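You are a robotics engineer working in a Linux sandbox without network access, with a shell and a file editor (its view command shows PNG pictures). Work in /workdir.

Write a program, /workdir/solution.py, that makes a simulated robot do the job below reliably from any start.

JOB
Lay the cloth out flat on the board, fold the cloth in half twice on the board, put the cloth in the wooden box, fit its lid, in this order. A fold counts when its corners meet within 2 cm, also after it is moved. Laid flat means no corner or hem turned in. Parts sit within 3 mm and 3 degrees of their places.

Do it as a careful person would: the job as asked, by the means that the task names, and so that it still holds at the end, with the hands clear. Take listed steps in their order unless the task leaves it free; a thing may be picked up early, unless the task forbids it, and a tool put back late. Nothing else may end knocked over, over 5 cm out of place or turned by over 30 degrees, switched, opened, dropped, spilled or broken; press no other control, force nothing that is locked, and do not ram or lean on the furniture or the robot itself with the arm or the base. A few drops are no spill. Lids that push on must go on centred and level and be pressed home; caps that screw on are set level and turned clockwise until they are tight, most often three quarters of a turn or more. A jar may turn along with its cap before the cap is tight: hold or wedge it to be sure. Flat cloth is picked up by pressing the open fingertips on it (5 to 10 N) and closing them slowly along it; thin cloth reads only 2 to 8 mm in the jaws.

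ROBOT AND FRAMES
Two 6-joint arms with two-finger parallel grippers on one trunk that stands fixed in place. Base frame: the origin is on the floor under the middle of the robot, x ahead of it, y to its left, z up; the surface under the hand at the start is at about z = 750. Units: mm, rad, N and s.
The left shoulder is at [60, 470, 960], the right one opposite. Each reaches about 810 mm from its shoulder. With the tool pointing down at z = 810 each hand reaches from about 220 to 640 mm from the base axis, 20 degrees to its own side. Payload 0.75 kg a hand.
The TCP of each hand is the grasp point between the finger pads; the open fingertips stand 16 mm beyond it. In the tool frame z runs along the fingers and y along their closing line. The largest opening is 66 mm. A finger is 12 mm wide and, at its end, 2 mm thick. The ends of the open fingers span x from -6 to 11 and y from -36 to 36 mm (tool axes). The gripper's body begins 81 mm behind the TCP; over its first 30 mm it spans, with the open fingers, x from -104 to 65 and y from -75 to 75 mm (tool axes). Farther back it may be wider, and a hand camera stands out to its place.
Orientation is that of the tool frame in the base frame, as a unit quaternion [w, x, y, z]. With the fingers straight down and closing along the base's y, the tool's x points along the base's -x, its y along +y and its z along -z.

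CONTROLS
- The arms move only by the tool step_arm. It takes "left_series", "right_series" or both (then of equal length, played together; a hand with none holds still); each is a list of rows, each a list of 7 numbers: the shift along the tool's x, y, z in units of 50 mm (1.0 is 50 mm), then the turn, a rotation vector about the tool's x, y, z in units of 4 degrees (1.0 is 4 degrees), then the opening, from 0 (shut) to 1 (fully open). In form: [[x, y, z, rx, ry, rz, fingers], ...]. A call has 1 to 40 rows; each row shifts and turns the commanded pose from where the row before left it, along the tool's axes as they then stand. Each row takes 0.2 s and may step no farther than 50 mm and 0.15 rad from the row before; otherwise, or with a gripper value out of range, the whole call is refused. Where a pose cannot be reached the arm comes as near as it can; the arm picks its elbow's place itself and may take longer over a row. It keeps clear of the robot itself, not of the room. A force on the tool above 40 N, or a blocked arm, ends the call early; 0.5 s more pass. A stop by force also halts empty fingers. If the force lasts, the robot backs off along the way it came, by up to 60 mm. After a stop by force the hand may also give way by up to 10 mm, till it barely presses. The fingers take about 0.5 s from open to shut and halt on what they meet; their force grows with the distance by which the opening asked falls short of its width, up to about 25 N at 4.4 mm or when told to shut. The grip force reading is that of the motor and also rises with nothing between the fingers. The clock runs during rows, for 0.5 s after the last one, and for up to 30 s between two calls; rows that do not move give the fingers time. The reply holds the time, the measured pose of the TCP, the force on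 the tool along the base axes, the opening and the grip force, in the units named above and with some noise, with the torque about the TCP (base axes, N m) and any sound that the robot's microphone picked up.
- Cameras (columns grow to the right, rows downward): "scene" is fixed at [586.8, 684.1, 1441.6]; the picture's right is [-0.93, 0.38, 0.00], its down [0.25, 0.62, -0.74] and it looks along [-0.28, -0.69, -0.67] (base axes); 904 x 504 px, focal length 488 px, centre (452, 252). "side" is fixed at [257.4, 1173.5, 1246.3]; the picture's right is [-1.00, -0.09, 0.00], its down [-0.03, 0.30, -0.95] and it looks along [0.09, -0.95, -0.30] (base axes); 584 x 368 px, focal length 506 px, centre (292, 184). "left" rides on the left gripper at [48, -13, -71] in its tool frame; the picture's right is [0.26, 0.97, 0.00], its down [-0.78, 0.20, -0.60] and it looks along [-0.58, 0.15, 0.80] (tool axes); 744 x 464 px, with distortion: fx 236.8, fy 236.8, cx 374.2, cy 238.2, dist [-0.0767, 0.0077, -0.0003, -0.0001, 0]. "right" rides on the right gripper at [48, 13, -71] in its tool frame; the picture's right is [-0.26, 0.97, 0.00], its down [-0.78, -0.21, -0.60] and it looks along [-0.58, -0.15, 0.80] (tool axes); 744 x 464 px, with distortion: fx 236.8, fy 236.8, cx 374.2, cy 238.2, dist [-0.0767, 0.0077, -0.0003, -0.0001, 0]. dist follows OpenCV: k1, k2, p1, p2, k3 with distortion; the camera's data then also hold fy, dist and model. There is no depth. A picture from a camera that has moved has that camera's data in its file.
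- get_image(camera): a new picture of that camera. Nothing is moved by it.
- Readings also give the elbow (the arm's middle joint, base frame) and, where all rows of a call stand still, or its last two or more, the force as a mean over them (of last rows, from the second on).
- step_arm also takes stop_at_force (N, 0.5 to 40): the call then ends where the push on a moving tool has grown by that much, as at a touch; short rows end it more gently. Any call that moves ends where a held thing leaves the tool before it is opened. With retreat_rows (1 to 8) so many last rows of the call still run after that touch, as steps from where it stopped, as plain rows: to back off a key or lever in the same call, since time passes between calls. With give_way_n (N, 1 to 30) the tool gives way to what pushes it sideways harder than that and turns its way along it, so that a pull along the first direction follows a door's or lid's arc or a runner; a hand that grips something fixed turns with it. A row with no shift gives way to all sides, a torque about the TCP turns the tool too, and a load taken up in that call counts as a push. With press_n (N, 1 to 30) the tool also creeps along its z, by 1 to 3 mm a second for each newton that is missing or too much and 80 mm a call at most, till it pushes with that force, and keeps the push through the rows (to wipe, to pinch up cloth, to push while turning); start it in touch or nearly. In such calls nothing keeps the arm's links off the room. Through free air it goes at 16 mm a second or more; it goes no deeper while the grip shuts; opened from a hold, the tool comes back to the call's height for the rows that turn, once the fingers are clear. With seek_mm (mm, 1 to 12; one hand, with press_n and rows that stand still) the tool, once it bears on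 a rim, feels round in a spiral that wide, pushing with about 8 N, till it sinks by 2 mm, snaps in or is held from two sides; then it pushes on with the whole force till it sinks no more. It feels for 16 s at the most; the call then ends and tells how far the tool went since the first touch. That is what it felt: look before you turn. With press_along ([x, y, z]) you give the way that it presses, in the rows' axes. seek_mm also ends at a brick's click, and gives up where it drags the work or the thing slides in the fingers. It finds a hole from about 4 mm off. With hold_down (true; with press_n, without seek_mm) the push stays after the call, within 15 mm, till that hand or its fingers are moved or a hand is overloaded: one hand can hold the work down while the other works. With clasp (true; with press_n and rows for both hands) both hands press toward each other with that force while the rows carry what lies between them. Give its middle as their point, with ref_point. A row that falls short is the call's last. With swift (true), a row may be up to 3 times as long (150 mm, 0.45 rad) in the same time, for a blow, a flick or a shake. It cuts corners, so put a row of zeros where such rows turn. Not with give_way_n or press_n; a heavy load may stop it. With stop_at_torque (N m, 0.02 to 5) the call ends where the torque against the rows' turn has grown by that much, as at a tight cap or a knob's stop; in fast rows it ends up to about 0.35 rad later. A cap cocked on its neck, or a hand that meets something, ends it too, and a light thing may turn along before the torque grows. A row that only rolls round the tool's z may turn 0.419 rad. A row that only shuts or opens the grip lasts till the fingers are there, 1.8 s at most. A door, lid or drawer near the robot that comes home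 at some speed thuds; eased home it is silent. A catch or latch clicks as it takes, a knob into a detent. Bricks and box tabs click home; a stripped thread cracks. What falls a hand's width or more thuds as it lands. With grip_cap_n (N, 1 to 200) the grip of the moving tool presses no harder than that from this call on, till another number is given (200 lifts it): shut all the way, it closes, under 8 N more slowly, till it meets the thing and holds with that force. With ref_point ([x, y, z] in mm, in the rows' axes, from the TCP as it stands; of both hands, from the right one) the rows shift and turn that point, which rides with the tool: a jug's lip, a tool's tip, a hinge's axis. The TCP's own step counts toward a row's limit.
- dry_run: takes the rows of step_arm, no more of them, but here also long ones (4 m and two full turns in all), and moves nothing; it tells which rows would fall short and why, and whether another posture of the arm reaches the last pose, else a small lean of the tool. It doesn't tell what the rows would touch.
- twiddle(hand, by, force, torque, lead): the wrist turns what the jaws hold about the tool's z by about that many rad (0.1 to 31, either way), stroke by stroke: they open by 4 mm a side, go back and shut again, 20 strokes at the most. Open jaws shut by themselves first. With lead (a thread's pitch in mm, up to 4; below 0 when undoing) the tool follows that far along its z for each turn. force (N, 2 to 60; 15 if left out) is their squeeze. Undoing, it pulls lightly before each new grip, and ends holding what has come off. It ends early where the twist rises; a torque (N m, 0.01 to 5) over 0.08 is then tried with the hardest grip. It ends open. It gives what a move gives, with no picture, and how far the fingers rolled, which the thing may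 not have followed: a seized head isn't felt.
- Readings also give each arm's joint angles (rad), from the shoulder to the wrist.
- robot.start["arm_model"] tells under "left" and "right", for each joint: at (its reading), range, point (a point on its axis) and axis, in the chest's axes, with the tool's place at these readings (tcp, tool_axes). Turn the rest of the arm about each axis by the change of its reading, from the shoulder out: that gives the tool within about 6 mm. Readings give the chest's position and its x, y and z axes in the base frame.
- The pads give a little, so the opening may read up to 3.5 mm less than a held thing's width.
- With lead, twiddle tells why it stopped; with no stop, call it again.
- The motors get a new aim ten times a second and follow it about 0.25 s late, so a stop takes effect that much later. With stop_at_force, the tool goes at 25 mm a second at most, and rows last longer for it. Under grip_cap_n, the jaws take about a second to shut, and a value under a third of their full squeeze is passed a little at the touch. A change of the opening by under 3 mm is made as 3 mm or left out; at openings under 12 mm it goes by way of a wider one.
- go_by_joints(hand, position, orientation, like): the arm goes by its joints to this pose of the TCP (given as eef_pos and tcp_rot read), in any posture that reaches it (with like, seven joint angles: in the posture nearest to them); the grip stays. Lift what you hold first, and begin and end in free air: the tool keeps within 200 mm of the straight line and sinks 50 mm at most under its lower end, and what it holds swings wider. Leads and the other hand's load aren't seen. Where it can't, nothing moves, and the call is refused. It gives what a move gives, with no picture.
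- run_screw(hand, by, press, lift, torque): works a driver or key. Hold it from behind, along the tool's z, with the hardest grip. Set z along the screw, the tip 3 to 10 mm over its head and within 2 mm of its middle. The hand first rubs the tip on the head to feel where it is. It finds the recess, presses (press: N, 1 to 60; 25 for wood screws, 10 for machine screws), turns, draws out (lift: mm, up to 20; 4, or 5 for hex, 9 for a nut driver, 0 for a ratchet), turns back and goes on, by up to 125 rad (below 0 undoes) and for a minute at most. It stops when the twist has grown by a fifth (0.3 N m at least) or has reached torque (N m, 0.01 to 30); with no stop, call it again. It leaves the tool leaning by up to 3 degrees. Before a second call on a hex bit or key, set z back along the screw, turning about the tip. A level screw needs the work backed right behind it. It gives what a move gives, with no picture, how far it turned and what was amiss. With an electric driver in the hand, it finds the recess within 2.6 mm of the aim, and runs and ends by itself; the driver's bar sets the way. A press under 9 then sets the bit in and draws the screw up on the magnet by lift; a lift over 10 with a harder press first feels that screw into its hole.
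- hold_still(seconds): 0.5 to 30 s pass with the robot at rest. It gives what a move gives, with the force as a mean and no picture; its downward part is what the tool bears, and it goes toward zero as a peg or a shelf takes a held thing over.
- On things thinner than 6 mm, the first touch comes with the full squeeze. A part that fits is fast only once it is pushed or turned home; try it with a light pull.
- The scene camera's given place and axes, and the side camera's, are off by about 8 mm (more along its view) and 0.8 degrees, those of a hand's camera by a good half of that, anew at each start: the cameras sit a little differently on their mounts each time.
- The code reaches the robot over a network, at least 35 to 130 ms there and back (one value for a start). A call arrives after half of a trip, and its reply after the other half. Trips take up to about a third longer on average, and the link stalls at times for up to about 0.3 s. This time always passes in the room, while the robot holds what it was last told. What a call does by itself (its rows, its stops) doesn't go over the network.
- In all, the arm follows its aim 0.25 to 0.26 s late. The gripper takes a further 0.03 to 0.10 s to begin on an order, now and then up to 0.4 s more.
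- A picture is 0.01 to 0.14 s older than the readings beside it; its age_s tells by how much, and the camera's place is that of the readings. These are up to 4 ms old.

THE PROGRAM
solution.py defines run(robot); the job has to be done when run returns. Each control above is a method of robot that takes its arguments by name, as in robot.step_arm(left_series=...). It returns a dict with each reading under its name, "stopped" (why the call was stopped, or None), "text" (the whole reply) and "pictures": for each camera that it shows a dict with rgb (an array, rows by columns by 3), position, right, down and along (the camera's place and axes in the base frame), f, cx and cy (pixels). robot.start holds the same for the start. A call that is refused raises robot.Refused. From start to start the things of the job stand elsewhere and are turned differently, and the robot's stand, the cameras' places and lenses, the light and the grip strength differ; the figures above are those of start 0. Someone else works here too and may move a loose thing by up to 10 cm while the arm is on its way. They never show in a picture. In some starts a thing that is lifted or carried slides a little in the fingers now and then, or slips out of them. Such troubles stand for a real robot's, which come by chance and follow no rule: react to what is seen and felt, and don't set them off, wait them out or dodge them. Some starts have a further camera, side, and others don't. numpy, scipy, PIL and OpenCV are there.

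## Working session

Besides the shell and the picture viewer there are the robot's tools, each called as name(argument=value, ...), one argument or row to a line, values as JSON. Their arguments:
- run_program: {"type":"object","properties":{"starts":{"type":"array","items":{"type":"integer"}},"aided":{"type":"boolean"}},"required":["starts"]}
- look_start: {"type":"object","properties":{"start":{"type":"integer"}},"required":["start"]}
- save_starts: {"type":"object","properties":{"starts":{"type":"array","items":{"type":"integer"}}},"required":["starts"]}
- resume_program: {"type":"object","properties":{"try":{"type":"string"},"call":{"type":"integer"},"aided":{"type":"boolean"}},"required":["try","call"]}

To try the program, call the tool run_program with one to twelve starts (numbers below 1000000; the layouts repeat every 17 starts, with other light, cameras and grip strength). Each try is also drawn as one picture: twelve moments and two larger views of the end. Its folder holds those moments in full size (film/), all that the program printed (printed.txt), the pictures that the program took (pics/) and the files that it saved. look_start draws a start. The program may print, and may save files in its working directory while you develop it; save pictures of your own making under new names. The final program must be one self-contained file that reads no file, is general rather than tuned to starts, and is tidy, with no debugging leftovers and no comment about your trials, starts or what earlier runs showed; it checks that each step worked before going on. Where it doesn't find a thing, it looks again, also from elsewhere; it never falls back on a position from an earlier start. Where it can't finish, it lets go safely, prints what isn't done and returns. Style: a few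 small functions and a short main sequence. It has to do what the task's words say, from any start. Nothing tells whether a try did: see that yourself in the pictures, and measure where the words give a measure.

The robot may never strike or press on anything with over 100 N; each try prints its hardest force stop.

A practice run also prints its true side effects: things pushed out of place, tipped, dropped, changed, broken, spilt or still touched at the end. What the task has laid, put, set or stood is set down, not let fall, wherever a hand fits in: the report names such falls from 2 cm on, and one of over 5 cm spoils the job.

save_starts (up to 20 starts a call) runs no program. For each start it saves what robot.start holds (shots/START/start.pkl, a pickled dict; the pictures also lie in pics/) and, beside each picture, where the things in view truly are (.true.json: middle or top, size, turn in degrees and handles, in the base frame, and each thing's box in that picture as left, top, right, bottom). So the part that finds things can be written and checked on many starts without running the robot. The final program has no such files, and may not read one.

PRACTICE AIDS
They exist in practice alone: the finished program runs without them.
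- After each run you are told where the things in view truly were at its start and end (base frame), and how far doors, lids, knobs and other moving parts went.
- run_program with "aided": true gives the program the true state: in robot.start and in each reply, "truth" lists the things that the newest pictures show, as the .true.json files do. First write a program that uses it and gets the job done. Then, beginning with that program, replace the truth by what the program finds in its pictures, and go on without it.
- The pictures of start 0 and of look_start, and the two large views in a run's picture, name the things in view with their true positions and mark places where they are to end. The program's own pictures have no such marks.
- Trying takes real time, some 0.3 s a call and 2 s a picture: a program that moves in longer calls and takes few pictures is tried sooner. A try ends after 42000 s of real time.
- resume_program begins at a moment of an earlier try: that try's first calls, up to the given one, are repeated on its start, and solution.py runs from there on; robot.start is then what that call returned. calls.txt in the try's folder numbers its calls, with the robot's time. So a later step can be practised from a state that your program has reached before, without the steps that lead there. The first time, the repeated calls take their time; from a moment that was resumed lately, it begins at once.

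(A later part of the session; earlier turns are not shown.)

```bash
cd /workdir && cat src/g_fold.py src/h_box.py src/i_main.py
```

```text
# ---------------------------------------------------------------- folding

def shut_on_cloth(rig, arm, layers):
    """Shut the fingers. Gives whether they hold so many layers by their faces."""
    rig.move({arm: [Step(opening=0.0), Step(), Step()]}, grip_cap_n=10)
    SAY('gripped', arm.width, arm.squeeze, rig.robot.in_hand(arm) if rig.look(arm) else 0)
    return abs(arm.width - 1.1 - .8 * layers) < .45


class Edge:
    """The left edge of the board, where the left hand gets under a far (end 1) or near (end -1) corner."""

    def __init__(self, rig, corner, end):
        self.rig, self.arm, self.end, self.ahead = rig, rig.left, end, within(rig.board, corner)[0]

    def jaws(self, aside, inside, up, opening=1.0, lean=60):
        """The pose with the lower fingertip so far aside from the corner and inside the edge."""
        lower = place_on(self.rig.board, self.ahead - self.end * aside, BOARD / 2 - inside, up)
        return over_finger(lower, sideways(self.arm, self.rig.board.yaw, lean, 90 + 90 * self.end), opening)

    def overhang(self):
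        """Look from beside the board. Notes where the corner is, and gives how far the hem beside it juts out."""
        rig, arm, board = self.rig, self.arm, self.rig.board
        rig.move({arm: [rig.rise(arm), self.jaws(50, -50, 90), self.jaws(50, -40, 36 + 11 * self.end), Step(), Step()]})
        view, points = rig.look(arm), ground(place_on(board, self.ahead, BOARD / 2), board.yaw, 55, 1.5)
        colours, cells = view.colours(view.pixels(points)), within(board, points) - Y * BOARD / 2
        jutting = (cells[..., 1] > 5) & (warmth(colours) > 0) & (colours[..., 0] > 80) & view.shows(points)
        cells = cells[ndimage.binary_opening(jutting | Cloth.pale(view, colours, board), np.ones((4, 4)))]
        if len(cells) < 200:
            raise Trouble("the left hand does not see its corner")
        self.ahead = cells[(cells @ (Y + X * self.end)).argmax(), 0]
        return cells[abs(cells[:, 0] - self.ahead + self.end * 20) < 6, 1].max(initial=-60)

    def take(self, layers, overhangs, shift):
        """Have the hem shifted out to each of these overhangs in turn, till the hand has all layers by their faces."""
        rig, arm, jaws = self.rig, self.arm, self.jaws
        for overhang in overhangs:
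            aside, depth = 21 + 3 * self.end, 3 if layers == 1 else P['deep']
            for rest in range(4, -1, -1):
                lack = overhang - self.overhang()
                SAY('lack', round(lack), rig.robot.nearest(place_on(rig.board, self.ahead, BOARD / 2 + overhang - lack)))
                if abs(lack) < 3 or not rest:
                    break
                shift(lack - 5 * (lack > 14))
            rig.move({arm: [jaws(aside, -17 - overhang, up) for up in (15, -2)]}, 100)
            rig.press({arm: arm.goal}, 2, [1.0] * 6)
            rig.press({arm: arm.goal}, 2, [1.0] * 8, {arm: (jaws(aside, 8, 0).tip - arm.goal.tip) * (X + Y) / 8})
            aside = (self.ahead - within(rig.board, arm.goal.tip)[0]) * self.end
            rig.robot.both(('at edge', arm.pose()[0] - jaws(0, 0, -6).tip), [arm])
            rig.move({arm: [jaws(aside, *point) for point in (
                (-1, 4), (0, 10), (depth - 1, 12, .6, 57), (depth, 14, .15, 54))]}, 50)
            if shut_on_cloth(rig, arm, layers):
                return
            rig.move({arm: [jaws(aside, inside, 8, .5) for inside in (0, -45)]}, 60, grip_cap_n=200)
        raise Trouble("the left hand missed its corner")


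def take_from_hem(rig, cloth):
    """Take the near right corner by its faces with the right hand, while the left one holds its hem up."""
    (left, right), (way, across) = rig.arms, cloth.axes()
    hem = Hem(rig, cloth, right, cloth.outer_corners()[2] + way * P['d'] + across * 60, 32)
    hem.place += way * 25
    hem.enter(-1, P['inside'], 0)
    if not shut_on_cloth(rig, right, 1):
        raise Trouble("the right hand missed its corner")
    rig.move({left: [Step(hem.hold.tip + UP * 10 - way * 10, hem.hold.rot)],
              right: [hem.jaws(-85, P['inside'], 14, 0, 0.0)]}, 80)
    unpinch(rig, {left: hem.hold})
    rig.move({left: [rig.rise(left)], right: [hem.jaws(-105, P['inside'] + 15, 14, 0, 0.0)]})


def held_corner(rig, arm, view):
    """How far the corner in these fingers lies to their side and behind their tips, as the other hand sees it."""
    tip, rot = arm.pose()
    plane = ground(np.zeros(3), 0, 70, 1)[..., (1, 2, 0)]
    colours = view.colours(view.pixels(tip + plane @ rot.T))
    red = colours[..., 0]
    pale = Cloth.pale(view, colours, rig.board) & (red > .55 * np.median(red[80:110, 50:90]))
    parts = ndimage.label(ndimage.binary_fill_holes(ndimage.binary_opening(pale, np.ones((3, 3)))))[0]
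    pale = parts == np.bincount(parts.ravel(), minlength=2)[1:].argmax() + 1
    finger = plane[ndimage.binary_closing(pale, np.ones((1, 31))) & ~pale & (length(plane - 4 * X) < 16)]
    end = finger[finger[:, 2] > finger[:, 2].max() - 4].mean(0) - 4 * X if len(finger) > 15 else np.zeros(3)
    cells = plane[pale] - end
    if (length(cells) < 20).sum() < 100:
        raise Trouble(f"the corner in the {arm.name} hand is not in view")
    aside, _, ahead = cells[(cells @ (X - 1.3 * UP)).argmax()]
    aside = mix(aside, cells[cells[:, 2] < 12, 0].max(), .6)
    SAY('held', round(aside), round(ahead), end[::2].round(), rig.robot.in_hand(arm))
    return aside, min(ahead - 5, -7)


def lower_corner(rig, arm, way):
    """The far corner of the cloth's lower half, as the hand sees it that carries the upper half."""
    part = Cloth([rig.look(arm)], arm.goal.tip + way * 110, rig.board, 100)
    SAY('lower', rig.robot.nearest(part.corner(way, np.cross(UP, way) * arm.side))[:2])
    return part.corner(way, np.cross(UP, way) * arm.side)


def carry_over(rig, held, follow=lambda step, roll: {}):
    """Roll the hands over with the corners that they hold, to just above the far corners. Gives their last poses."""
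    def poses(places, on, up, roll):
        steps = {arm: Step(place + way * on + UP * up, sideways(arm, yaw, 54 + 24 * np.sin(roll * DEG) ** 2, roll))
                 for arm, place in places.items()}
        return {**steps, **follow(steps[rig.left], roll)}

    yaw, (way, across, _) = rig.board.yaw, turn(UP * rig.board.yaw).T
    span = CLOTH - 10 + sum(ahead for _, ahead in held.values())
    places = {arm: rig.left.goal.tip - UP * 18 - across * span * (arm is rig.right) for arm in held}
    rig.carry(*(poses(places, *point) for point in (
        (0, 55, 25), (5, 105, 55), (15, 135, 85), (75, 110, 120), (105, 90, 135))), speed=120)
    rig.robot.both('top')
    places = {arm: lower_corner(rig, arm, way) - way * aside + across * arm.side * ahead
              for arm, (aside, ahead) in held.items()}
    rig.carry(poses(places, -30, 55, 170), poses(places, -6, 22, 180), speed=100)
    return {arm: poses(places, 0, 15, 180)[arm] for arm in held}


def set_corners_down(rig, ends):
    """Open the fingers a little at these poses, and draw them out to the side."""
    rig.move({arm: [end] for arm, end in ends.items()}, 40)
    rig.robot.both(('laid', [arm.pose()[0] - end.tip for arm, end in ends.items()]))
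    rig.move({arm: [Step(end.tip + end.rot[:, 1] * 5 * arm.side, end.rot, .2), Step(), Step()]
              for arm, end in ends.items()}, grip_cap_n=200)
    rig.move({arm: [arm.step_to(end.tip - heading(bearing(end.rot[:, 2])) * out + UP * up, end.rot)
                    for out, up in ((25, 2), (50, 12), (55, 70))] for arm, end in ends.items()}, 60)


def first_fold(rig, cloth):
    """Take both near corners by their faces, and carry them over to the far ones."""
    def shift(lack):
        rig.move({right: [Step(right.goal.tip + across * lack, right.goal.rot), Step()]}, 80)
        if lack > 0:
            press_on(rig, {left: place_on(rig.board, edge.ahead + 45, BOARD / 2 - 45 - lack)}, .5)
            drag(rig, {left: across * lack})

    (left, right), across = rig.arms, heading(rig.board.yaw + QUARTER)
    goal = place_on(rig.board, 0, max(80, -35 - rig.board.centre[1]))
    cloth = bring(rig, cloth, np.r_[425, goal[1:]], 12)
    take_from_hem(rig, cloth)
    edge = Edge(rig, cloth.outer_corners()[1], -1)
    edge.take(1, (8, 6, 12), shift)
    held = {arm: held_corner(rig, arm, rig.look(other)) for arm, other in permutations(rig.arms)}
    set_corners_down(rig, carry_over(rig, held))


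def turn_strip(rig, cloth):
    """Turn the strip so that its hems lie along the left edge of the board, and press its fold flat."""
    goal = place_on(rig.board, np.clip(418 - place_on(rig.board, 0, 170)[0], -25, 45), 146)
    cloth = attempt(rig, slide_cloth, cloth, np.minimum(goal, (415, 40, np.inf)), QUARTER)
    near, far = cloth.outer_corners()[2:] + Y * 6
    holds = filter(None, (rig.right.level_step(mix(near, far, share), bearing(far - near) + QUARTER, 1.0)
                          for share in (.135, .237, .446, .554, .763, .865)))
    rig.move({rig.right: [Step(hold.tip + UP * up, *hold[1:]) for hold in holds for up in (45, 15, -8, -8, 45)]}, 150)
    rig.park([rig.right])
    press_on(rig, {rig.left: cloth.frame()[0] + Y * 25})
    drag(rig, {rig.left: goal - cloth.frame()[0]})
    return goal


def second_fold(rig, cloth):
    """Carry the near end of the strip over to its far end."""
    def follow(step, roll):
        return {right: Step(step.tip + across * span + UP * roll / 12 + way * (lead * np.cos(roll * DEG) - roll / 7), hold.rot)}

    (left, right), (way, across) = rig.arms, cloth.axes()
    press_on(rig, {right: cloth.outer_corners()[1] + way * 60 - across * 72})
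    Edge(rig, cloth.outer_corners()[1], -1).take(2, (9, 14, 20, 7), lambda lack: drag(rig, {right: across * lack}))
    rig.move({right: [rig.rise(right), lookout(right, left.goal.tip - across * 100, .55), Step()]})
    view = rig.look(right)
    held = {left: held_corner(rig, left, view)}
    corner = Cloth([view], left.goal.tip, rig.board, 170).corner(-way, -across)
    hold = right.level_step(corner + way * 18 + across * 20, bearing(across), .72, 20, 30)
    pinch(rig, {right: hold}, 10, {right: 2 * way})
    lead, span = np.array([way, across]) @ (right.goal.tip - left.goal.tip)
    ends = carry_over(rig, held, follow)
    rig.grip([right], 1.0)
    rig.move({right: [right.step_to(right.goal.tip + way * on + UP * up, hold.rot, opening) for on, up, opening in (
        (0, 35, 1.0), (-30, 35, .1), (-30, -18, .1), (20, -19, .1), (55, -21, .1), (35, 25, .1))]}, 80)
    set_corners_down(rig, ends)
    rig.park([right])
    press_on(rig, {left: ends[left].tip - UP * 12 + way * (held[left][0] - 18) - across * (held[left][1] + 14)}, .1)


# ---------------------------------------------------------------- box and lid

def spot_wood(view, board):
    """The rough places of the box and of the lid, which is the one with a dark knob."""
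    def free(points):
        return np.all([off_centre(square, points) > size / 2 for square, size in zip(squares, (BOARD, BOX))], 0)

    def knob(square):
        red = view.colours(view.pixels(ground(square.centre + UP * 20, 0, 40, 2)))[..., 0]
        return ndimage.black_tophat(ndimage.uniform_filter(red, 5), 25)[10:-10, 10:-10].max() / np.median(red)

    squares = [board]
    for _ in range(2):
        squares.append(find_square(view, place_on(board, 40, -380, LID_HEIGHT - BOARD_HEIGHT), 380, BOX, free)[1])
    box, lid = sorted(squares[1:], key=knob)
    return Square(box.centre + UP * (BOX_HEIGHT - LID_HEIGHT), box.yaw), lid


def fit_slab(views, rough, height, spread, least):
    """The top of the box or the lid, fitted to at least so many points of its outline in these views."""
    def square(x):
        return Square(rough.centre + x[:3] * (spread, spread, 2), wrap(rough.yaw, QUARTER) + x[3] * 5 * DEG)

    x, agreeing = fit_outlines(lambda x: [(view, *slab_outline(square(x), BOX, height, view.place)) for view in views],
                               4, (45, 25, 10, 4))
    SAY('fit', x.round(1), agreeing, square(x).centre, round(square(x).yaw / DEG, 1))
    if agreeing < least:
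        raise Trouble("the box or its lid is not where it was seen")
    return square(x)


def look_down(rig, centre):
    """Pictures of centre from above, with the right hand turned three ways."""
    arm, views = rig.right, []
    for yaw in (60, 0, -60):
        rig.move({arm: [rig.rise(arm), arm.step_to(centre, pointing(yaw * DEG), 1.0, 230), Step()]})
        views.append(rig.look(arm))
    return views


def find_box_and_lid(rig):
    """Spot both with the scene camera, or else with the hand's, and measure them from nearby."""
    rig.park(rig.arms)
    for left in (None, -380, -480, -280):
        if left:
            rig.move({rig.right: [rig.right.step_to(place_on(rig.board, 40, left), pointing(QUARTER), 1.0, 380)]})
        box, lid = spot_wood(rig.look(rig.right) if left else rig.scene(), rig.board)
        try:
            return [fit_slab(look_down(rig, rough.centre), rough, height, 25, 70)
                    for rough, height in ((box, BOX_HEIGHT), (lid, LID_PLATE))]
        except Trouble as trouble:
            print(trouble)
    raise Trouble("the box and its lid are not in view")


def pick_up(rig, cloth):
    """Take all layers of the folded cloth at the board's edge, and hand them to the right hand by their corners."""
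    (left, right), (way, across) = rig.arms, cloth.axes()
    corner = place_on(rig.board, 435 - place_on(rig.board, 0, BOARD / 2)[0], BOARD / 2)
    press_on(rig, {left: cloth.frame()[0]})
    drag(rig, {left: corner - cloth.outer_corners()[0]})
    rig.park([left])
    press_on(rig, {right: corner - way * 70 - across * 85})
    Edge(rig, corner, 1).take(4, (9, 14, 20, 7), lambda lack: drag(rig, {right: across * lack}))
    rig.park([right])
    start = left.goal.tip
    rig.carry(*({left: Step(start - (way + across) * back + UP * up, sideways(left, rig.board.yaw, lean, roll))}
                for back, up, lean, roll in ((5, 50, 45, 160), (20, 120, 35, 140), (60, 235, 35, 120))), speed=100)
    rig.carry({left: Step(np.array([400, 20, start[2] + 235]), sideways(left, 0, 35, 90))}, speed=120)
    tip, rot = left.pose()
    for inside in (20, 26, 32):
        jaws = [Step(tip + rot @ (aside, 0, inside), rot[:, ::-1] * -1, 1.0) for aside in (110, 60, -6)]
        rig.move({right: jaws[:2]})
        rig.robot.both('before')
        rig.move({right: jaws[2:]}, 60)
        rig.robot.both('in')
        if shut_on_cloth(rig, right, 4):
            rig.move({left: [Step(opening=.4), Step(), Step(tip - rot[:, 2] * 70, rot)]}, 80, grip_cap_n=200)
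            return rig.park([left])
        rig.move({right: [Step(opening=1.0), jaws[1]]}, 80, grip_cap_n=200)
    raise Trouble("the right hand missed the corners")


def stow(rig, box):
    """Trail the folded cloth that hangs in the right hand into the box. Gives the box."""
    def held(across, up, share=0.0):
        rot = sideways(arm, box.yaw + mix(42, 80, share) * DEG, mix(38, 30, share), mix(90, 180, share))
        return {arm: Step(place_on(box, across, across, up - BOX_DEPTH), rot)}

    arm = rig.right
    rig.carry(held(-60, 245), speed=150)
    seen = fit_slab([rig.look(arm), rig.scene()], box, BOX_HEIGHT, 25, 15)
    box = seen if length(seen.centre - box.centre) > 18 else box
    rig.carry(*(held(*point) for point in ((-72, 215), (-45, 170), (5, 105, .3), (36, 45, .8), (44, 14, 1))), speed=80)
    rig.robot.both('down')
    rig.move({arm: [Step(opening=.25), Step(), Step(), arm.step_to(*arm.goal[:2], back=70)]}, 60, grip_cap_n=200)
    return box


def take_lid(rig, lid):
    """Grip the knob with the fingertips on the lid."""
    arm, outward = rig.right, bearing(lid.centre - rig.right.shoulder)
    hold = within_reach(arm.level_step(lid.centre, outward + wrap(lid.yaw + QUARTER / 2 - outward, QUARTER), 1.0, 40))
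    rig.move({arm: [rig.rise(arm), *(arm.step_to(hold.tip + UP * up, hold.rot, 1.0) for up in (130, 60))]})
    if length(fit_slab([rig.look(arm)], lid, LID_PLATE, 25, 8).centre - lid.centre) > 7:
        raise Trouble("the lid has moved")
    rig.carry({arm: Step(hold.tip + UP * 9, hold.rot)}, speed=100)
    grip_knob(rig)


def grip_knob(rig):
    rig.press({rig.right: rig.right.goal}, 3, [1.0] * 6 + [.8, .6, .5, .42, .34, 0.0, 0.0], grip_cap_n=200)
    if abs(rig.right.width - KNOB) > 4:
        raise Trouble("the fingers missed the knob")


def put_lid_on(rig, box, lid):
    """Take the lid, see how it sits in the hand, and press it home. If it stays too high, lay it back."""
    def too_high():
        SAY('lid at', arm.goal.tip - home[arm].tip, round(arm.goal.tip[2] - taken[arm].tip[2], 1))
        return arm.goal.tip[2] - taken[arm].tip[2] > BOX_HEIGHT - LID_PLATE + 3.5

    arm = rig.right
    take_lid(rig, lid)
    taken = {arm: arm.goal}
    rig.carry(shifted(taken, UP * 90), speed=100)
    tip, rot = arm.pose()
    held = fit_slab([rig.look(arm)], Square(lid.centre + tip - taken[arm].tip, lid.yaw), LID_PLATE, 3, 0)
    swing = turn(UP * wrap(box.yaw - held.yaw, QUARTER))
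    home = {arm: Step(box.centre + UP * LID_PLATE + swing @ (tip - held.centre), swing @ rot)}
    rig.carry(shifted(home, UP * 55), speed=120)
    rig.carry(shifted(home, UP * 14), speed=60)
    rig.press(home, 10, [0.0] * 12)
    if too_high():
        rig.press(home, 15, [0.0] * 5, seek_mm=6)
    rig.press(home, 20, [0.0] * 4 + [1.0] * 8)
    rig.press(home, 3, [1.0] * 8)
    if too_high():
        grip_knob(rig)
        rig.carry(shifted(home, UP * 55), shifted(taken, UP * 90), shifted(taken, UP * 4), speed=100)
        raise Trouble("the lid did not go home")


# ---------------------------------------------------------------- the job

def check_fold(rig, place, depth, width):
    """Look at the folded cloth. Where its sides show that the corners do not meet, undo the fold."""
    cloth = find_cloth(rig, place)
    excess = cloth.sides() - (width, depth, width, depth)
    SAY('check', depth, width, excess.round(), round(cloth.share, 2), rig.robot.offsets())
    if excess.max() > 22 or excess.min() < -25:
        P['tries'] > 1 and fetch(rig, cloth.cells.mean(0))
        raise Trouble("the fold is not true")
    return cloth


def fold_twice(rig, cloth):
    """Fold the flat cloth to a strip, and the strip to a square. Gives where that then lies."""
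    first_fold(rig, cloth)
    place = turn_strip(rig, check_fold(rig, work_place(rig), CLOTH / 2, CLOTH))
    second_fold(rig, check_fold(rig, place, CLOTH, CLOTH / 2))
    return place + X * 30


def pack_cloth(rig):
    for _ in range(P['tries']):
        with recovering(rig):
            place = fold_twice(rig, spread(rig))
            box, _ = find_box_and_lid(rig)
            pick_up(rig, check_fold(rig, place, CLOTH / 2, CLOTH / 2))
            box = stow(rig, box)
            cloth = Cloth(look_down(rig, box.centre), box.centre, rig.board, 200)
            SAY('in box', round(cloth.share, 2), off_centre(box, cloth.cells).max().round(), cloth.sides().round(), rig.robot.offsets())
            return
    raise Trouble("the cloth could not be folded and put away")


def close_box(rig):
    for _ in range(3):
        with recovering(rig):
            return put_lid_on(rig, *find_box_and_lid(rig))
    raise Trouble("the lid is not on")


def main(rig):
    calibrate(rig)
    pack_cloth(rig)
    close_box(rig)
    rig.park(rig.arms)
```

```bash
cd /workdir && cat pz; ./pz 098 | cut -c1-900; cat dev/spy.py
```

```text
#!/usr/bin/env python3
# pz RUN [starts]: compact course of the whole job
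import sys,glob,re
for d in sorted(glob.glob(f'/workdir/runs/{sys.argv[1]}_*'),key=lambda d:int(d.split('start')[1])):
    if len(sys.argv)>2 and d.split('start')[1] not in sys.argv[2].split(','): continue
    o=[];t=0
    for l in open(d+'/printed.txt'):
        m=re.match(r'#(\d+) t=(\d+)\S* real=\d+ (.*)',l)
        if not m:
            if l.strip() and not l.startswith(' '): o.append('!'+l.strip()[:40].replace(' ','_'))
            continue
        n,t,s=m.groups(); s=re.sub(r' ?\[\[[^a-z]*\]\] open=.*','',s) if not s.startswith('held') else re.sub(r'\]\] \[\[.*','',s)
        s=re.sub(r'np.float64|array|[(),]|\.(?=\D|$)|\.0\b','',s); s=re.sub(r'\[ +','[',re.sub(r' +\]',']',re.sub(' +',' ',s)))
        if s.startswith('flat?'): o.append(str(round(100*float(s.split()[1]))))
        elif s.startswith('DO comb'): o.append('c'+s[8])
        elif s.startswith('DO'): o.append(s.split()[1][:2].upper())
        elif s.startswith('check'): o.append(f'\n   #{n} chk '+s.split(' ',3)[3])
        elif s.startswith('lack'): o.append('L'+s.split()[1])
        elif s.startswith('gripped'): o.append('G'+s.split()[1])
        elif s.startswith(('fit','hung','at edge','TROUBLE','top',"'laid",'bit')): pass
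        else: o.append('| '+s)
    print(d.split('start')[1]+':',*o,f't={t}')
0: 21 SH 38 !the_fingers_did_not_catch_the_cloth 31 SH 41 !the_fingers_did_not_catch_the_cloth 40 ST 76 HE 83 SL 86 cr 73 PU 88 cl 79 PU 91 PU 93 PU 92 92 TU 90 SL 90 cr 75 PU 92 cl 81 PU 91 PU 92 PU 93 PU 95 | Traceback most recent call last: !SystemError t=735
1: 24 SH 35 ST 75 HE 94 SL 97 cr 94 PU 98 PU 100 100 100 100 100 SL !stopped_in_row_12_(left_hand):_the_force 92 SL !stopped_in_row_12_(left_hand):_the_force 91 SL !stopped_in_row_12_(left_hand):_the_force 91 91 92 SL 94 cr 91 PU 99 99 99 99 99 SL !stopped_in_row_12_(left_hand):_the_force 93 SL !stopped_in_row_13_(left_hand):_the_force 92 SL !stopped_in_row_13_(left_hand):_the_force 90 90 90 SL 93 SL 94 cr 85 PU 98 98 98 98 98 SL !stopped_in_row_13_(left_hand):_the_force 92 SL !stopped_in_row_13_(left_hand):_the_force 90 SL !stopped_in_row_13_(left_hand):_the_force 88 88 88 SL 91 cr 80 PU 96 cl 88 PU 96 PU 98 | Traceback most recent call last: !SystemError t=740
3: 19 SH 33 HE 37 HE 89 SL 92 cr 83 PU 90 cl 79 PU 91 PU 91 91 SL !stopped_in_row_11_(left_hand):_the_force 88 SL 93 TU 91 SL 93 cr 79 PU 96 cl 85 PU !going_on_from_the_pose_as_read:_it_found 96 PU 97 97 97 97 SL 93 SL 94 94 93 SL 95 cl !going_on_from_the_pose_as_read:_it_found 85 PU 96 PU 97 | Traceback most recent call last: !SystemError t=759
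5: 22 SH 24 ST 76 !a_hand_lost_its_hold 38 !the_fingers_did_not_catch_the_cloth 31 SH 33 ST 68 !a_hand_fell_short 68 !a_hand_lost_its_hold 31 ST 43 SH 27 !the_fingers_did_not_catch_the_cloth 23 ST 38 ST 75 HE 82 SL 88 cr 76 PU 87 cl 83 PU 90 PU 90 | Traceback most recent call last: !SystemError t=756
6: 20 SH 18 SH 48 !the_fingers_did_not_catch_the_cloth 46 ST 48 ST 95 cr 85 PU 98 98 98 98 98 SL 98 SL 100 100 SL 99 G2.3 L-20 L-18 L3 L4 L3 L4 L3 G2 | held 27 -1 [0 0] [[21 -7 0 | held 28 -10 [-7 5] [[20 -4 -3 | lower [-3 8] | lower [-5 0] 
   #261 chk [13 -5 2 0] 0.5 OFF [21 23] TU 50 
   #286 chk [-0 11 -0 4] 0.5 OFF [16 20] L-4 L0 G2.5 | held 25 -8 [0 -3] [[21 -10 -9] [3 -7 -15 | lower [20 4] | folded OFF [12 13 15 19 20 29] 
   #356 chk [12 5 -4 1] 0.26 OFF [11 13 14 18 20 29] | pinched 4.3 | in box 0.2 118 [64 206 102 203] OFF [22 27 33 143 149] | lid at [-0.6 0 5] 44.2 | lid at [-8.8 1.1 0.6] 39.8 t=805
7: 21 SH 33 HE 89 SL 88 cr 68 PU 68 cl 59 PU 70 PU 74 PU 76 PU 79 79 TU 71 SL 73 cr 71 PU 81 cl 80 PU 92 PU 93 PU 94 PU 95 95 TU 96 SL 95 cr 88 PU 98 | Traceback most recent call last: !SystemError t=667
8: 21 SH 25 ST 45 !the_way_is_out_of_the_left_hand's_reach 44 ST 83 cr 80 PU 91 SL 94 cl 89 PU 96 PU 98 PU 98 98 98 98 98 SL 98 98 SL 95 G9.4 !the_right_hand_missed_its_corner | Traceback most recent call last: !<run_path>.Trouble:_the_cloth_could_not_ t=404
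9: 27 SH 21 SH 37 !a_hand_lost_its_hold 28 ST 51 HE 94 cl 86 PU !going_on_from_the_pose_as_read:_it_found 99 99 TU 93 SL 96 cr 92 PU 97 PU 97 97 97 97 SL 98 SL 98 98 SL 96 G1.9 L-4 L-6 L-7 L-9 L-3 L0 G1.9 | held 21 -3 [1 2] [[19 -5 -5 | held 32 -32 [-1 5] [[27 0 -37 | lower [-6 5] | lower [3 3] 
   #294 chk [-3 1 -3 -3] 0.49 OFF [7 11] TU 48 
   #316 chk [-4 3 0 -1] 0.5 OFF [8 14] L7 L1 G2.6 | held 33 -12 [-2 -4] [[32 -1 -7] [24 -4 -13 | lower [-6 7] | folded OFF [4 7 10 12 13 14] 
   #383 chk [-1 -1 -3 3] 0.25 OFF [5 7 9 13 13 14] | pinched 3.7 | in box 0.18 85 [128 136 152 131] OFF [4 11 13 76 80 81] !the_lid_has_moved | lid at [-0.7 -0.7 0.6] 38.6 | lid at [3.8 -1.7 1.4] 39.4 t=872
10: 22 SH 45 ST 52 ST 49 ST 76 HE 83 SL 89 cr 79 PU 91 SL 92 cl 81 PU 95 PU 95 95 TU 90 SL 93 cr 85 PU 97 PU 98 98 98 98 SL 99 99 99 99 99 99 99 99 SL 95 G1.8 !going_on_from_the_pose_as_read:_it_found L-3 L-3 L-3 L-4 L-7 L-9 L-1 !a_hand_fell_short | Traceback most recent call last: !<run_path>.Trouble:_the_cloth_could_not_ t=658
11: 22 SH 46 !a_hand_lost_its_hold 30 ST 64 HE 98 98 98 98 98 98 SL 95 G1.9 L-5 L-5 L-3 L-4 L-5 L-6 L-9 G0 L-8 L-8 L-2 G0 L0 G0 L-2 G0 !the_left_hand_missed_its_corner | Traceback most recent call last: !<run_path>.Trouble:_the_cloth_could_not_ t=356
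14: 24 SH 36 ST 67 ST 79 cr 72 PU 87 cl 81 PU 97 97 97 97 97 SL 98 98 98 SL 100 cl 95 PU 101 101 101 101 101 SL 95 95 95 SL 99 cl 92 PU 100 100 100 100 100 SL 97 97 97 SL 100 cl 96 PU 102 102 102 102 102 SL 96 96 96 SL 101 cl 95 PU 101 101 101 101 101 SL 97 97 96 SL 101 cl 96 PU 102 | Traceback most recent call last: !SystemError t=707
16: 22 SH 40 ST 46 !the_fingers_did_not_catch_the_cloth 44 ST 45 ST 43 SH 35 ST 47 ST 46 ST 49 ST 43 SH 31 ST 82 cr !going_on_from_the_pose_as_read:_it_found 77 PU 82 SL 79 cl 70 PU 82 PU 85 PU 84 PU 83 | Traceback most recent call last: !SystemError t=720
import pickle, time, sys
np.set_printoptions(precision=1, suppress=True, linewidth=220)
class Spy:
    """dev wrapper: logs each call"""
    def __init__(s,robot):
        s.r=robot; s.Refused=robot.Refused; s.start=dict(robot.start); s.T={}; s.n=0; s.t0=time.time(); s.rig=None; s.log=open('log.txt','w'); s.pk=open('views.pkl','wb'); s.t=0; s.marks={}
        s.start['pictures']=dict(s.start.get('pictures',{})); s.note(s.start); s.st=None
        if STATES and s.start['time_s']>0: _,_,s.n,s.st=min(STATES,key=lambda x:abs(x[1]-s.start['time_s'])+('board' in s.T and 9*length(np.subtract(x[0],s.T['board']['top']))))
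        for h in ('left','right'):
            if h not in s.start['pictures']: s.start['pictures'][h]=s.get_image(camera=h)['pictures'][h]
    def note(s,r):
        for t in r.get('truth',[]): s.T[t['name']]=t
    def where(s):
        f=sys._getframe(2); o=[]
        while f and f.f_code.co_name!='run':
            if f.f_code.co_name not in('move','picture','<listcomp>','<dictcomp>','call','main','pack_cloth','fold_twice','close_box'): o.append(f.f_code.co_name)
            f=f.f_back
        return '/'.join(o[::-1])
    def cloth(s):
        t=s.T.get('cloth'); return f"{np.array(t['own_corners']).astype(int).tolist()} open={t['lies_open']} top={t['top_z']}" if t else ''
    def corners(s): return np.array(s.T['cloth']['own_corners'])
    def state(s):
        g=s.rig; return dict(err={a.name:a.error.tolist() for a in (g.left,g.right)},mount={a.name:[m.tolist() for m in a.mount] for a in (g.left,g.right)},scene=g.scene_error.tolist(),board=g.board and [g.board.centre.tolist(),float(g.board.yaw)],arms=[a.name for a in g.arms])
    def get_image(s,camera):
        r=s.r.get_image(camera=camera); s.n+=1; s.note(r); w=s.where(); print(s.n,'pic',camera,w,file=s.log,flush=True)
        if s.rig and s.rig.board:
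            p=dict(r['pictures'][camera]); p['rgb']=cv2.imencode('.jpg',p['rgb'],[1,97,cv2.IMWRITE_JPEG_SAMPLING_FACTOR,cv2.IMWRITE_JPEG_SAMPLING_FACTOR_444])[1]
            pickle.dump(dict(n=s.n,cam=camera,where=w,pic=p,q={a.name:a.joints for a in (s.rig.left,s.rig.right)},w={a.name:a.width for a in (s.rig.left,s.rig.right)},T=dict(s.T),state=s.state()),s.pk); s.pk.flush()
        return r
    def __getattr__(s,name):
        def call(**k):
            r=getattr(s.r,name)(**k); s.n+=1; s.note(r); s.t=r.get('time_s',s.t); o=f"{s.n} {name if name!='step_arm' else ''} {s.where()} t={s.t} {r.get('stopped') or ''}"
            for a in (s.rig.left,s.rig.right):
                if (a.name+'_series' in k or k.get('hand')==a.name) and name!='dry_run':
                    a.read(r); o+=f"\n     {a.name[0]} {a.pose()[0]} e={a.pose()[0]-a.goal.tip} F={r[a.name+'_force']} w={a.width} g={a.squeeze} lean={np.arcsin(-a.pose()[1][2,0])/DEG:.0f} tilt={np.arcsin(a.pose()[1][2,1])/DEG:.1f} face={wrap(bearing(a.pose()[1][:,1])-QUARTER)/DEG:.0f}"
            x=[l for l in r.get('text','').split('\n') if l.strip() and not l.startswith(('left_','right_','time_s','chest','truth','stopped','left joints','right joints','stops so'))]
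            if x: o+='\n     TEXT '+' | '.join(x)[:300]
            d=s.gap()
            if d<45: o+=f'\n     NEAR {d:.0f}'
            c=s.cloth()
            if c!=s.marks.get('c'): o+='\n     cloth '+c; s.marks['c']=c
            for x in r:
                if 'sound' in x or 'heard' in x: o+=f'\n     {x} {r[x]}'
            print(o,file=s.log,flush=True); return r
        return call
    def gap(s):
        P=[]
        for a in (s.rig.left,s.rig.right):
            t,R=a.pose(); w=t-R[:,2]*HAND; e=a.shoulder+turn(UP*a.joints[0])@turn(Y*a.joints[1])@UPPER_ARM
            P.append(np.vstack([t+Arm.BODY@R.T,np.linspace(t,w,6),np.linspace(w,e,8)]))
        return length(P[0][:,None]-P[1]).min()
    def nearest(s,p):
        c=s.corners()+s.rig.board.centre-s.T['board']['top']; return (p-c[length(c-p).argmin()]).round()
    def in_hand(s,a):
        c=s.corners()+s.rig.board.centre-s.T['board']['top']; t,R=a.pose(); return ((c[length(c-t)<120]-t)@R).astype(int).tolist()
    def offsets(s):
        c=s.corners(); return 'OFF '+str(sorted(int(length(a-b)) for a,b in combinations(c,2) if length(a-b)<150))
    def both(s,tag,only=None):
        A=only or [a for a in s.rig.arms if a.pose()[0][1]<500]
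        for a in A: s.rig.look(a)
        if only: return s.say(*tag)
        s.rig.scene(); s.say(tag,[(a.width,a.pose()[0].round()) for a in A])
    def inspect(s,cloth):
        rig=s.rig; mid,yaw,size=cloth.frame(rig.board.yaw); C=cloth.outer_corners(rig.board.yaw)
        def over(arm,p,face,H=230):
            rot=pointing(face,-4*DEG); return arm.step_to(p+UP*H-rot@arm.mount[0],rot,1.0)
        def shots(P):
            rig.park([a for a in rig.arms if a not in P]); rig.move({a:[p,Step()] for a,p in P.items()}); [rig.look(a) for a in P]
        with suppress(Trouble):
            if size.min()>250:
                for l,r in ((0,3),(1,2)): shots({rig.left:over(rig.left,C[l],yaw-QUARTER),rig.right:over(rig.right,C[r],yaw+QUARTER)})
            elif size[1]>250: shots({rig.left:over(rig.left,C[1],yaw-QUARTER),rig.right:over(rig.right,C[2],yaw+QUARTER)})
            elif size[0]>250:
                for k in (2,3): shots({rig.right:over(rig.right,C[k],yaw+QUARTER)})
            else:
                shots({rig.right:rig.right.step_to(C[3]-heading(yaw+1.3)*25+UP*35,pointing(yaw+1.3,40*DEG),1.0)})
    def say(s,*a):
        print(f'#{s.n} t={s.t} real={time.time()-s.t0:.0f}',*a,s.cloth(),flush=True); print('##',*a,file=s.log,flush=True)
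def attach(spy,rig):
    spy.rig=rig; globals()["SAY"]=spy.say
    STATE=spy.st
    if STATE:
        for a in (rig.left,rig.right):
            a.error=np.array(STATE['err'][a.name]); a.mount=tuple(np.array(m) for m in STATE['mount'][a.name]); a.goal=Step(*a.pose()); a.opening=0.0 if a.squeeze>2 else min(1.,a.width/66)
        rig.scene_error=np.array(STATE['scene']); rig.board=Square(np.array(STATE['board'][0]),STATE['board'][1]); rig.arms=[a for a in rig.arms if a.name in STATE['arms']]
    return rig
```

```bash
cd /workdir && cat tmp/y2.py; grep -E "DO|flat\?" runs/098_start14/printed.txt | sed -E 's/real=[0-9]+ //; s/ \[\[.*open/ open/' | uniq | sed -n 14,42p | cut -c1-150; python3 tmp/y2.py 098 14 2 6 7
```

```text
"""y2.py RUN starts [pitch] [cols] [from]: survey tiles (left+right halves)"""
exec(open('/workdir/dev/off.py').read())
ims=[];L=[]; A=sys.argv+[None]*4
for s in A[2].split(','):
    last=None
    for P in surveys(f'{A[1]}_start{s}'):
        c=corners_of(P[0]); same=last is not None and abs(c-last).max()<1.5; last=c
        if P[1]['n']<int(A[5] or 0): continue
        if same and ims: ims.pop(); L.pop()
        a,b=(top(v,200,float(A[3] or 1.7),mark=False) for v in P); h=a.shape[1]//2; a[:,:h]=b[:,:h]
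        ims.append(np.ascontiguousarray(a[::-1,::-1])); L.append(f"{s} #{P[1]['n']} {P[0]['T']['cloth']['lies_open']}")
tiles(ims,int(A[4] or 8),L,1)
#132 t=273.7 DO pull 1 104 open=0.81 top=788.0
#143 t=292.5 flat? 0.97 [306. 314. 313. 308.] [3. 4. 2. 3.] open=0.96 top=768.0
#143 t=292.5 DO slide [  9. -95.  -2.] -5 open=0.96 top=768.0
#154 t=312.9 flat? 0.98 [318. 298. 319. 312.] [4. 5. 5. 3.] open=0.97 top=768.0
#157 t=314.4 flat? 0.98 [320. 298. 318. 312.] [2. 4. 2. 4.] open=0.97 top=768.0
#157 t=314.4 DO slide [-47.   4.  -3.] 1 open=0.97 top=768.0
#171 t=335.3 flat? 1.0 [320. 316. 316. 310.] [3. 6. 2. 6.] open=0.98 top=762.0
#176 t=351.3 DO comb l [] 2.4 open=0.94 top=771.0
#183 t=361.8 flat? 0.95 [320. 278. 317. 311.] [4. 4. 2. 5.] open=0.94 top=780.0
#183 t=361.8 DO pull 1 43 open=0.94 top=780.0
#193 t=377.8 flat? 1.01 [317. 317. 318. 310.] [2. 4. 3. 3.] open=0.99 top=762.0
#193 t=377.8 DO slide [ 35. -24.  -3.] 0 open=0.99 top=762.0
#204 t=397.2 flat? 0.95 [319. 288. 320. 303.] [2. 4. 4. 4.] open=0.94 top=769.0
#207 t=398.9 flat? 0.95 [320. 287. 318. 302.] [3. 4. 3. 4.] open=0.94 top=769.0
#207 t=398.9 DO slide [-44.   8.  -3.] 5 open=0.94 top=769.0
#221 t=419.8 flat? 0.99 [322. 302. 320. 310.] [3. 4. 3. 6.] open=0.97 top=769.0
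#226 t=434.8 DO comb l [] 2.7 open=0.88 top=780.0
#233 t=445.4 flat? 0.92 [321. 260. 311. 312.] [7. 5. 3. 5.] open=0.9 top=783.0
#233 t=445.4 DO pull 1 61 open=0.9 top=783.0
#242 t=460.6 flat? 1.0 [316. 314. 316. 314.] [2. 4. 3. 4.] open=0.98 top=761.0
#242 t=460.6 DO slide [ 22. -33.  -3.] 2 open=0.98 top=761.0
#253 t=479.7 flat? 0.97 [320. 287. 318. 312.] [4. 3. 2. 6.] open=0.96 top=774.0
#256 t=481.5 flat? 0.97 [319. 288. 318. 312.] [4. 4. 4. 4.] open=0.96 top=774.0
#256 t=481.5 DO slide [-42.   7.  -3.] 6 open=0.96 top=774.0
#267 t=500.8 flat? 1.0 [320. 310. 316. 310.] [3. 3. 4. 4.] open=0.98 top=760.0
#272 t=515.3 DO comb l [] 2.4 open=0.94 top=771.0
#279 t=525.7 flat? 0.96 [320. 280. 319. 312.] [5. 4. 3. 4.] open=0.93 top=780.0
#279 t=525.7 DO pull 1 41 open=0.93 top=780.0
#289 t=541.6 flat? 1.02 [316. 323. 317. 312.] [2. 2. 3. 3.] open=0.98 top=761.0
```

View /workdir/tmp/a.png

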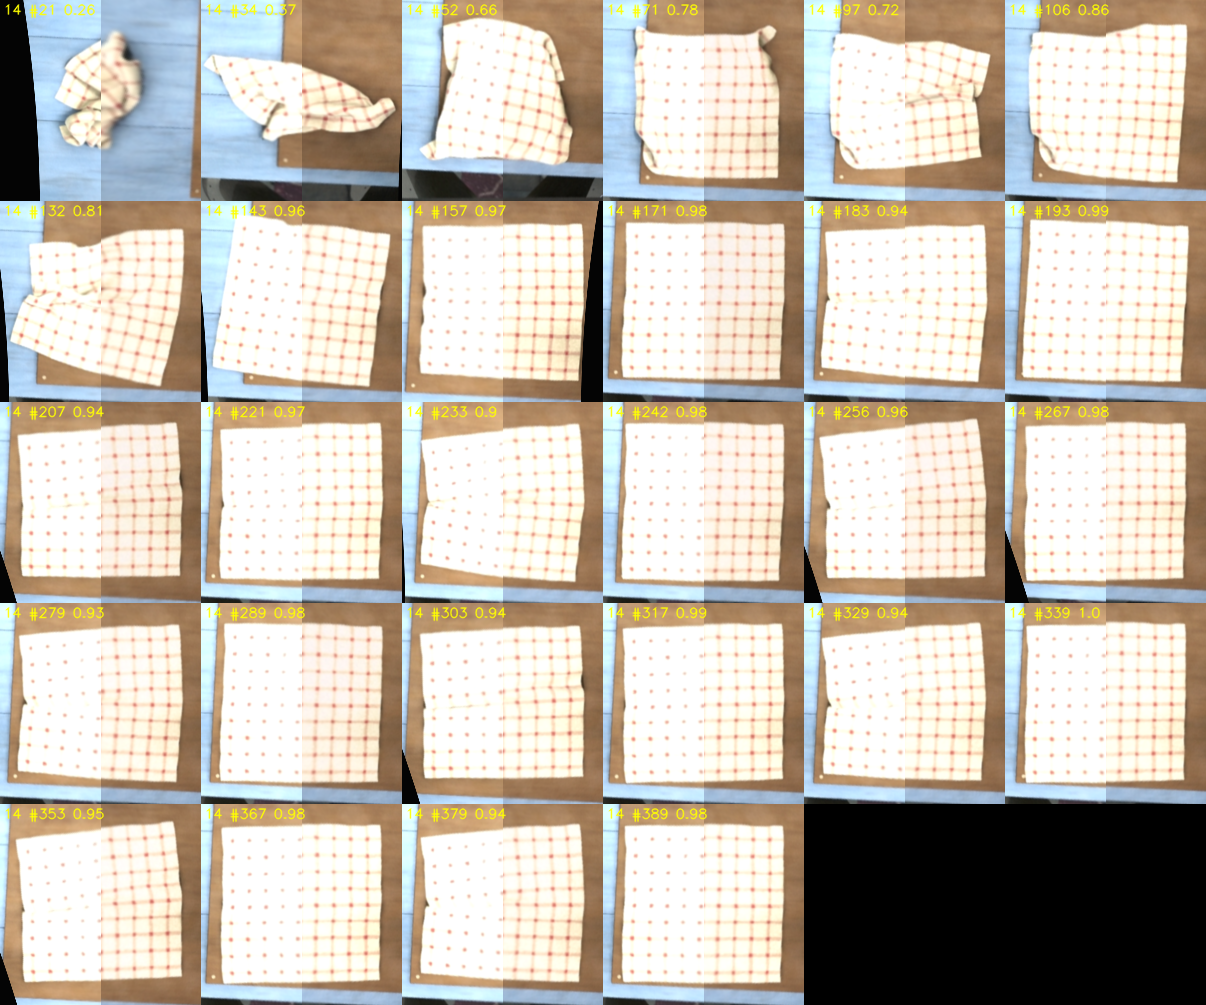

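```bash
cd /workdir && ls runs/098_start5/; cat > tmp/q3.py <<'E'
import glob,re,sys,numpy as np
# per run: corner insets from truth (fit to a square of 315) in flat? lines
for d in sorted(sum((glob.glob(f'/workdir/runs/{r}_start*') for r in sys.argv[1].split(',')),[])):
    o=[];last=None
    for l in open(d+'/printed.txt'):
        m=re.search(r'(\[\[[-\d, \[\]]*\]\]) open=([\d.]+)',l)
        if 'DO ' in l: o.append(re.search(r'DO (\w\w)\w* ?(\w?)',l).group(1)+(l.split('DO comb ')[1][0]+re.sub(r'[ \]]','',l.split('[')[1].split(']')[0]).replace('-1','n').replace('1','f') if 'comb' in l else ''))
        if not m or 'flat?' not in l or float(m.group(2))<.86: continue
        c=np.array(eval(m.group(1)))[:,:2].astype(float)
        if last is not None and abs(c-last).max()<2: continue
        last=c; s=np.linalg.norm(c-np.roll(c,1,0),axis=1); dg=np.linalg.norm(c[:2]-c[2:],axis=1)
        g=re.findall(r'\[([^\[\]]*)\]',l)
        gaps=[int(float(x)) for x in g[1].split()] if len(g)>5 else []
        o.append('('+''.join('E' if x>8 else '.' for x in gaps)+')')
    print(d[-11:].strip('/s'),*o)
E
python3 tmp/q3.py 091,098 | cut -c1-420
```

```text
calls.txt
film
film.png
log.txt
pics
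printed.txt
solution.py
views.pkl
091_start0 sh sh st st (E...) corfn coln he (....)
091_start1 sh st he sl corfn colfn he (....) (....) sl corf (.E..) colf he (.E..)
091_start10 sh sh st st st sl corfn he (...E) sl corfn he (...E) sl corfn he (...E) sl corfn he (...E) sl corf (...E) he (...E) sl corf (...E) he (...E) sl corf (...E) he (...E) sl corfn (...E) he (...E) sl corf (...E) he (...E) sl corf (...E) he (...E) sl corfn (...E) he (...E) sl corf he (...E) sl corf he (...E) sl corf (...E) he (...E) sl corfn he (...E) sl corf (...E) he (...E) sl corf (...E) he (...E) sl corf (.
091_start11 sh st st (..E.) sl corn coln he (E...) colf (E..E) he (E...) colf he (E..E) sl corf (..E.) colf he (....) colfn he (E...) colf (E...) he (....)
091_start14 sh st sl corfn colfn sh st st st st sh st st st (E...) sl colfn he tu sl corfn colfn he sl corfn colfn he sl corfn colfn he (....) sl corfn colfn he (...E) sl corfn he sl corfn colfn he (...E) sl corf (....) colf he (.E..) sl corn coln he (....) sl corfn colfn he (....) he (.E..) coln (..E.) he (.E..) colfn he (...E) sl corfn he tu sl corfn colfn he (..E.) tu sl corfn colfn he (.E..) coln he
091_start15 sh sh st st (.E.E) corf colfn he (....) he (....) sl corf colf he (.E..) (.E..) sl corf colfn he (.E..) (.E..) (.E..) (.E..)
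091_start16 sh st he he (....) sh st st st (....) corfn he (....)
091_start2 sh sh st st (EE..) corf colfn he (.E..) tu sl corfn colfn he (E...) colf he (E...) colf (....) he (....) tu sl corn (....) he (....)
091_start3 sh st he (E...) colfn he (....)
091_start6 sh sh st st he tu sl colfn he st (....) corfn colfn he he st corfn colfn he
091_start7 sh sh st he (....) sl corfn he (....)
098_start0 sh sh st he sl (EE..) corfn pu (EE..) colfn pu (....) pu (....) pu (....) tu (....) sl (....) corfn pu (....) colfn pu (....) pu (....) pu (....) pu (....)
098_start1 sh st he (...E) sl (....) cor (....) pu (....) pu (....) sl (....) sl (....) sl (....) sl (....) cor (...E) pu (....) sl (....) sl (....) sl (.E..) sl (....) sl (..E.) corn (...E) pu (....) sl (....) sl (.E..) sl (....) sl (.E..) corn pu (....) colf (....) pu (....) pu (....)
098_start10 sh st st st he sl (...E) corfn pu (E...) sl (EE..) colfn pu (.E..) pu (....) tu (E...) sl (....) corn (..E.) pu (....) pu (....) sl (E...) sl (....)
098_start11 sh st he (....) sl (....)
098_start14 sh st st corfn pu (.E..) colfn pu (....) sl (....) sl (....) col (....) pu (....) sl (....) sl (....) col (....) pu (....) sl (....) sl (....) col (....) pu (....) sl (....) sl (....) col (....) pu (....) sl (....) sl (....) col (....) pu (....)
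098_start16 sh st st st sh st st st st sh st corfn pu sl colfn pu pu pu pu
098_start3 sh he he (EE..) sl (E...) corfn pu (E...) colfn pu (....) pu (....) sl (....) sl (..E.) tu (...E) sl (.EE.) corfn pu (....) colf pu (....) pu (....) sl (....) sl (....) sl (....) colfn pu (....) pu (....)
098_start5 sh st sh st st sh st st he sl (..EE) corfn pu (....) colf pu (....) pu (E...)
098_start6 sh sh st st (E...) corf pu (....) sl (....) sl (....) sl (....) tu
098_start7 sh he (..E.) sl (..E.) corfn pu colfn pu pu pu pu tu sl corfn pu colfn pu (....) pu (....) pu (....) pu (....) tu (....) sl (....) corf (....) pu (....)
098_start8 sh st st corn pu (....) sl (....) colfn (....) pu (....) pu (....) pu (....) sl (....) sl (....)
098_start9 sh sh st he (..E.) colfn pu (..E.) tu (..E.) sl (....) cor (....) pu (....) pu (....) sl (....) sl (....) sl (....) tu
```

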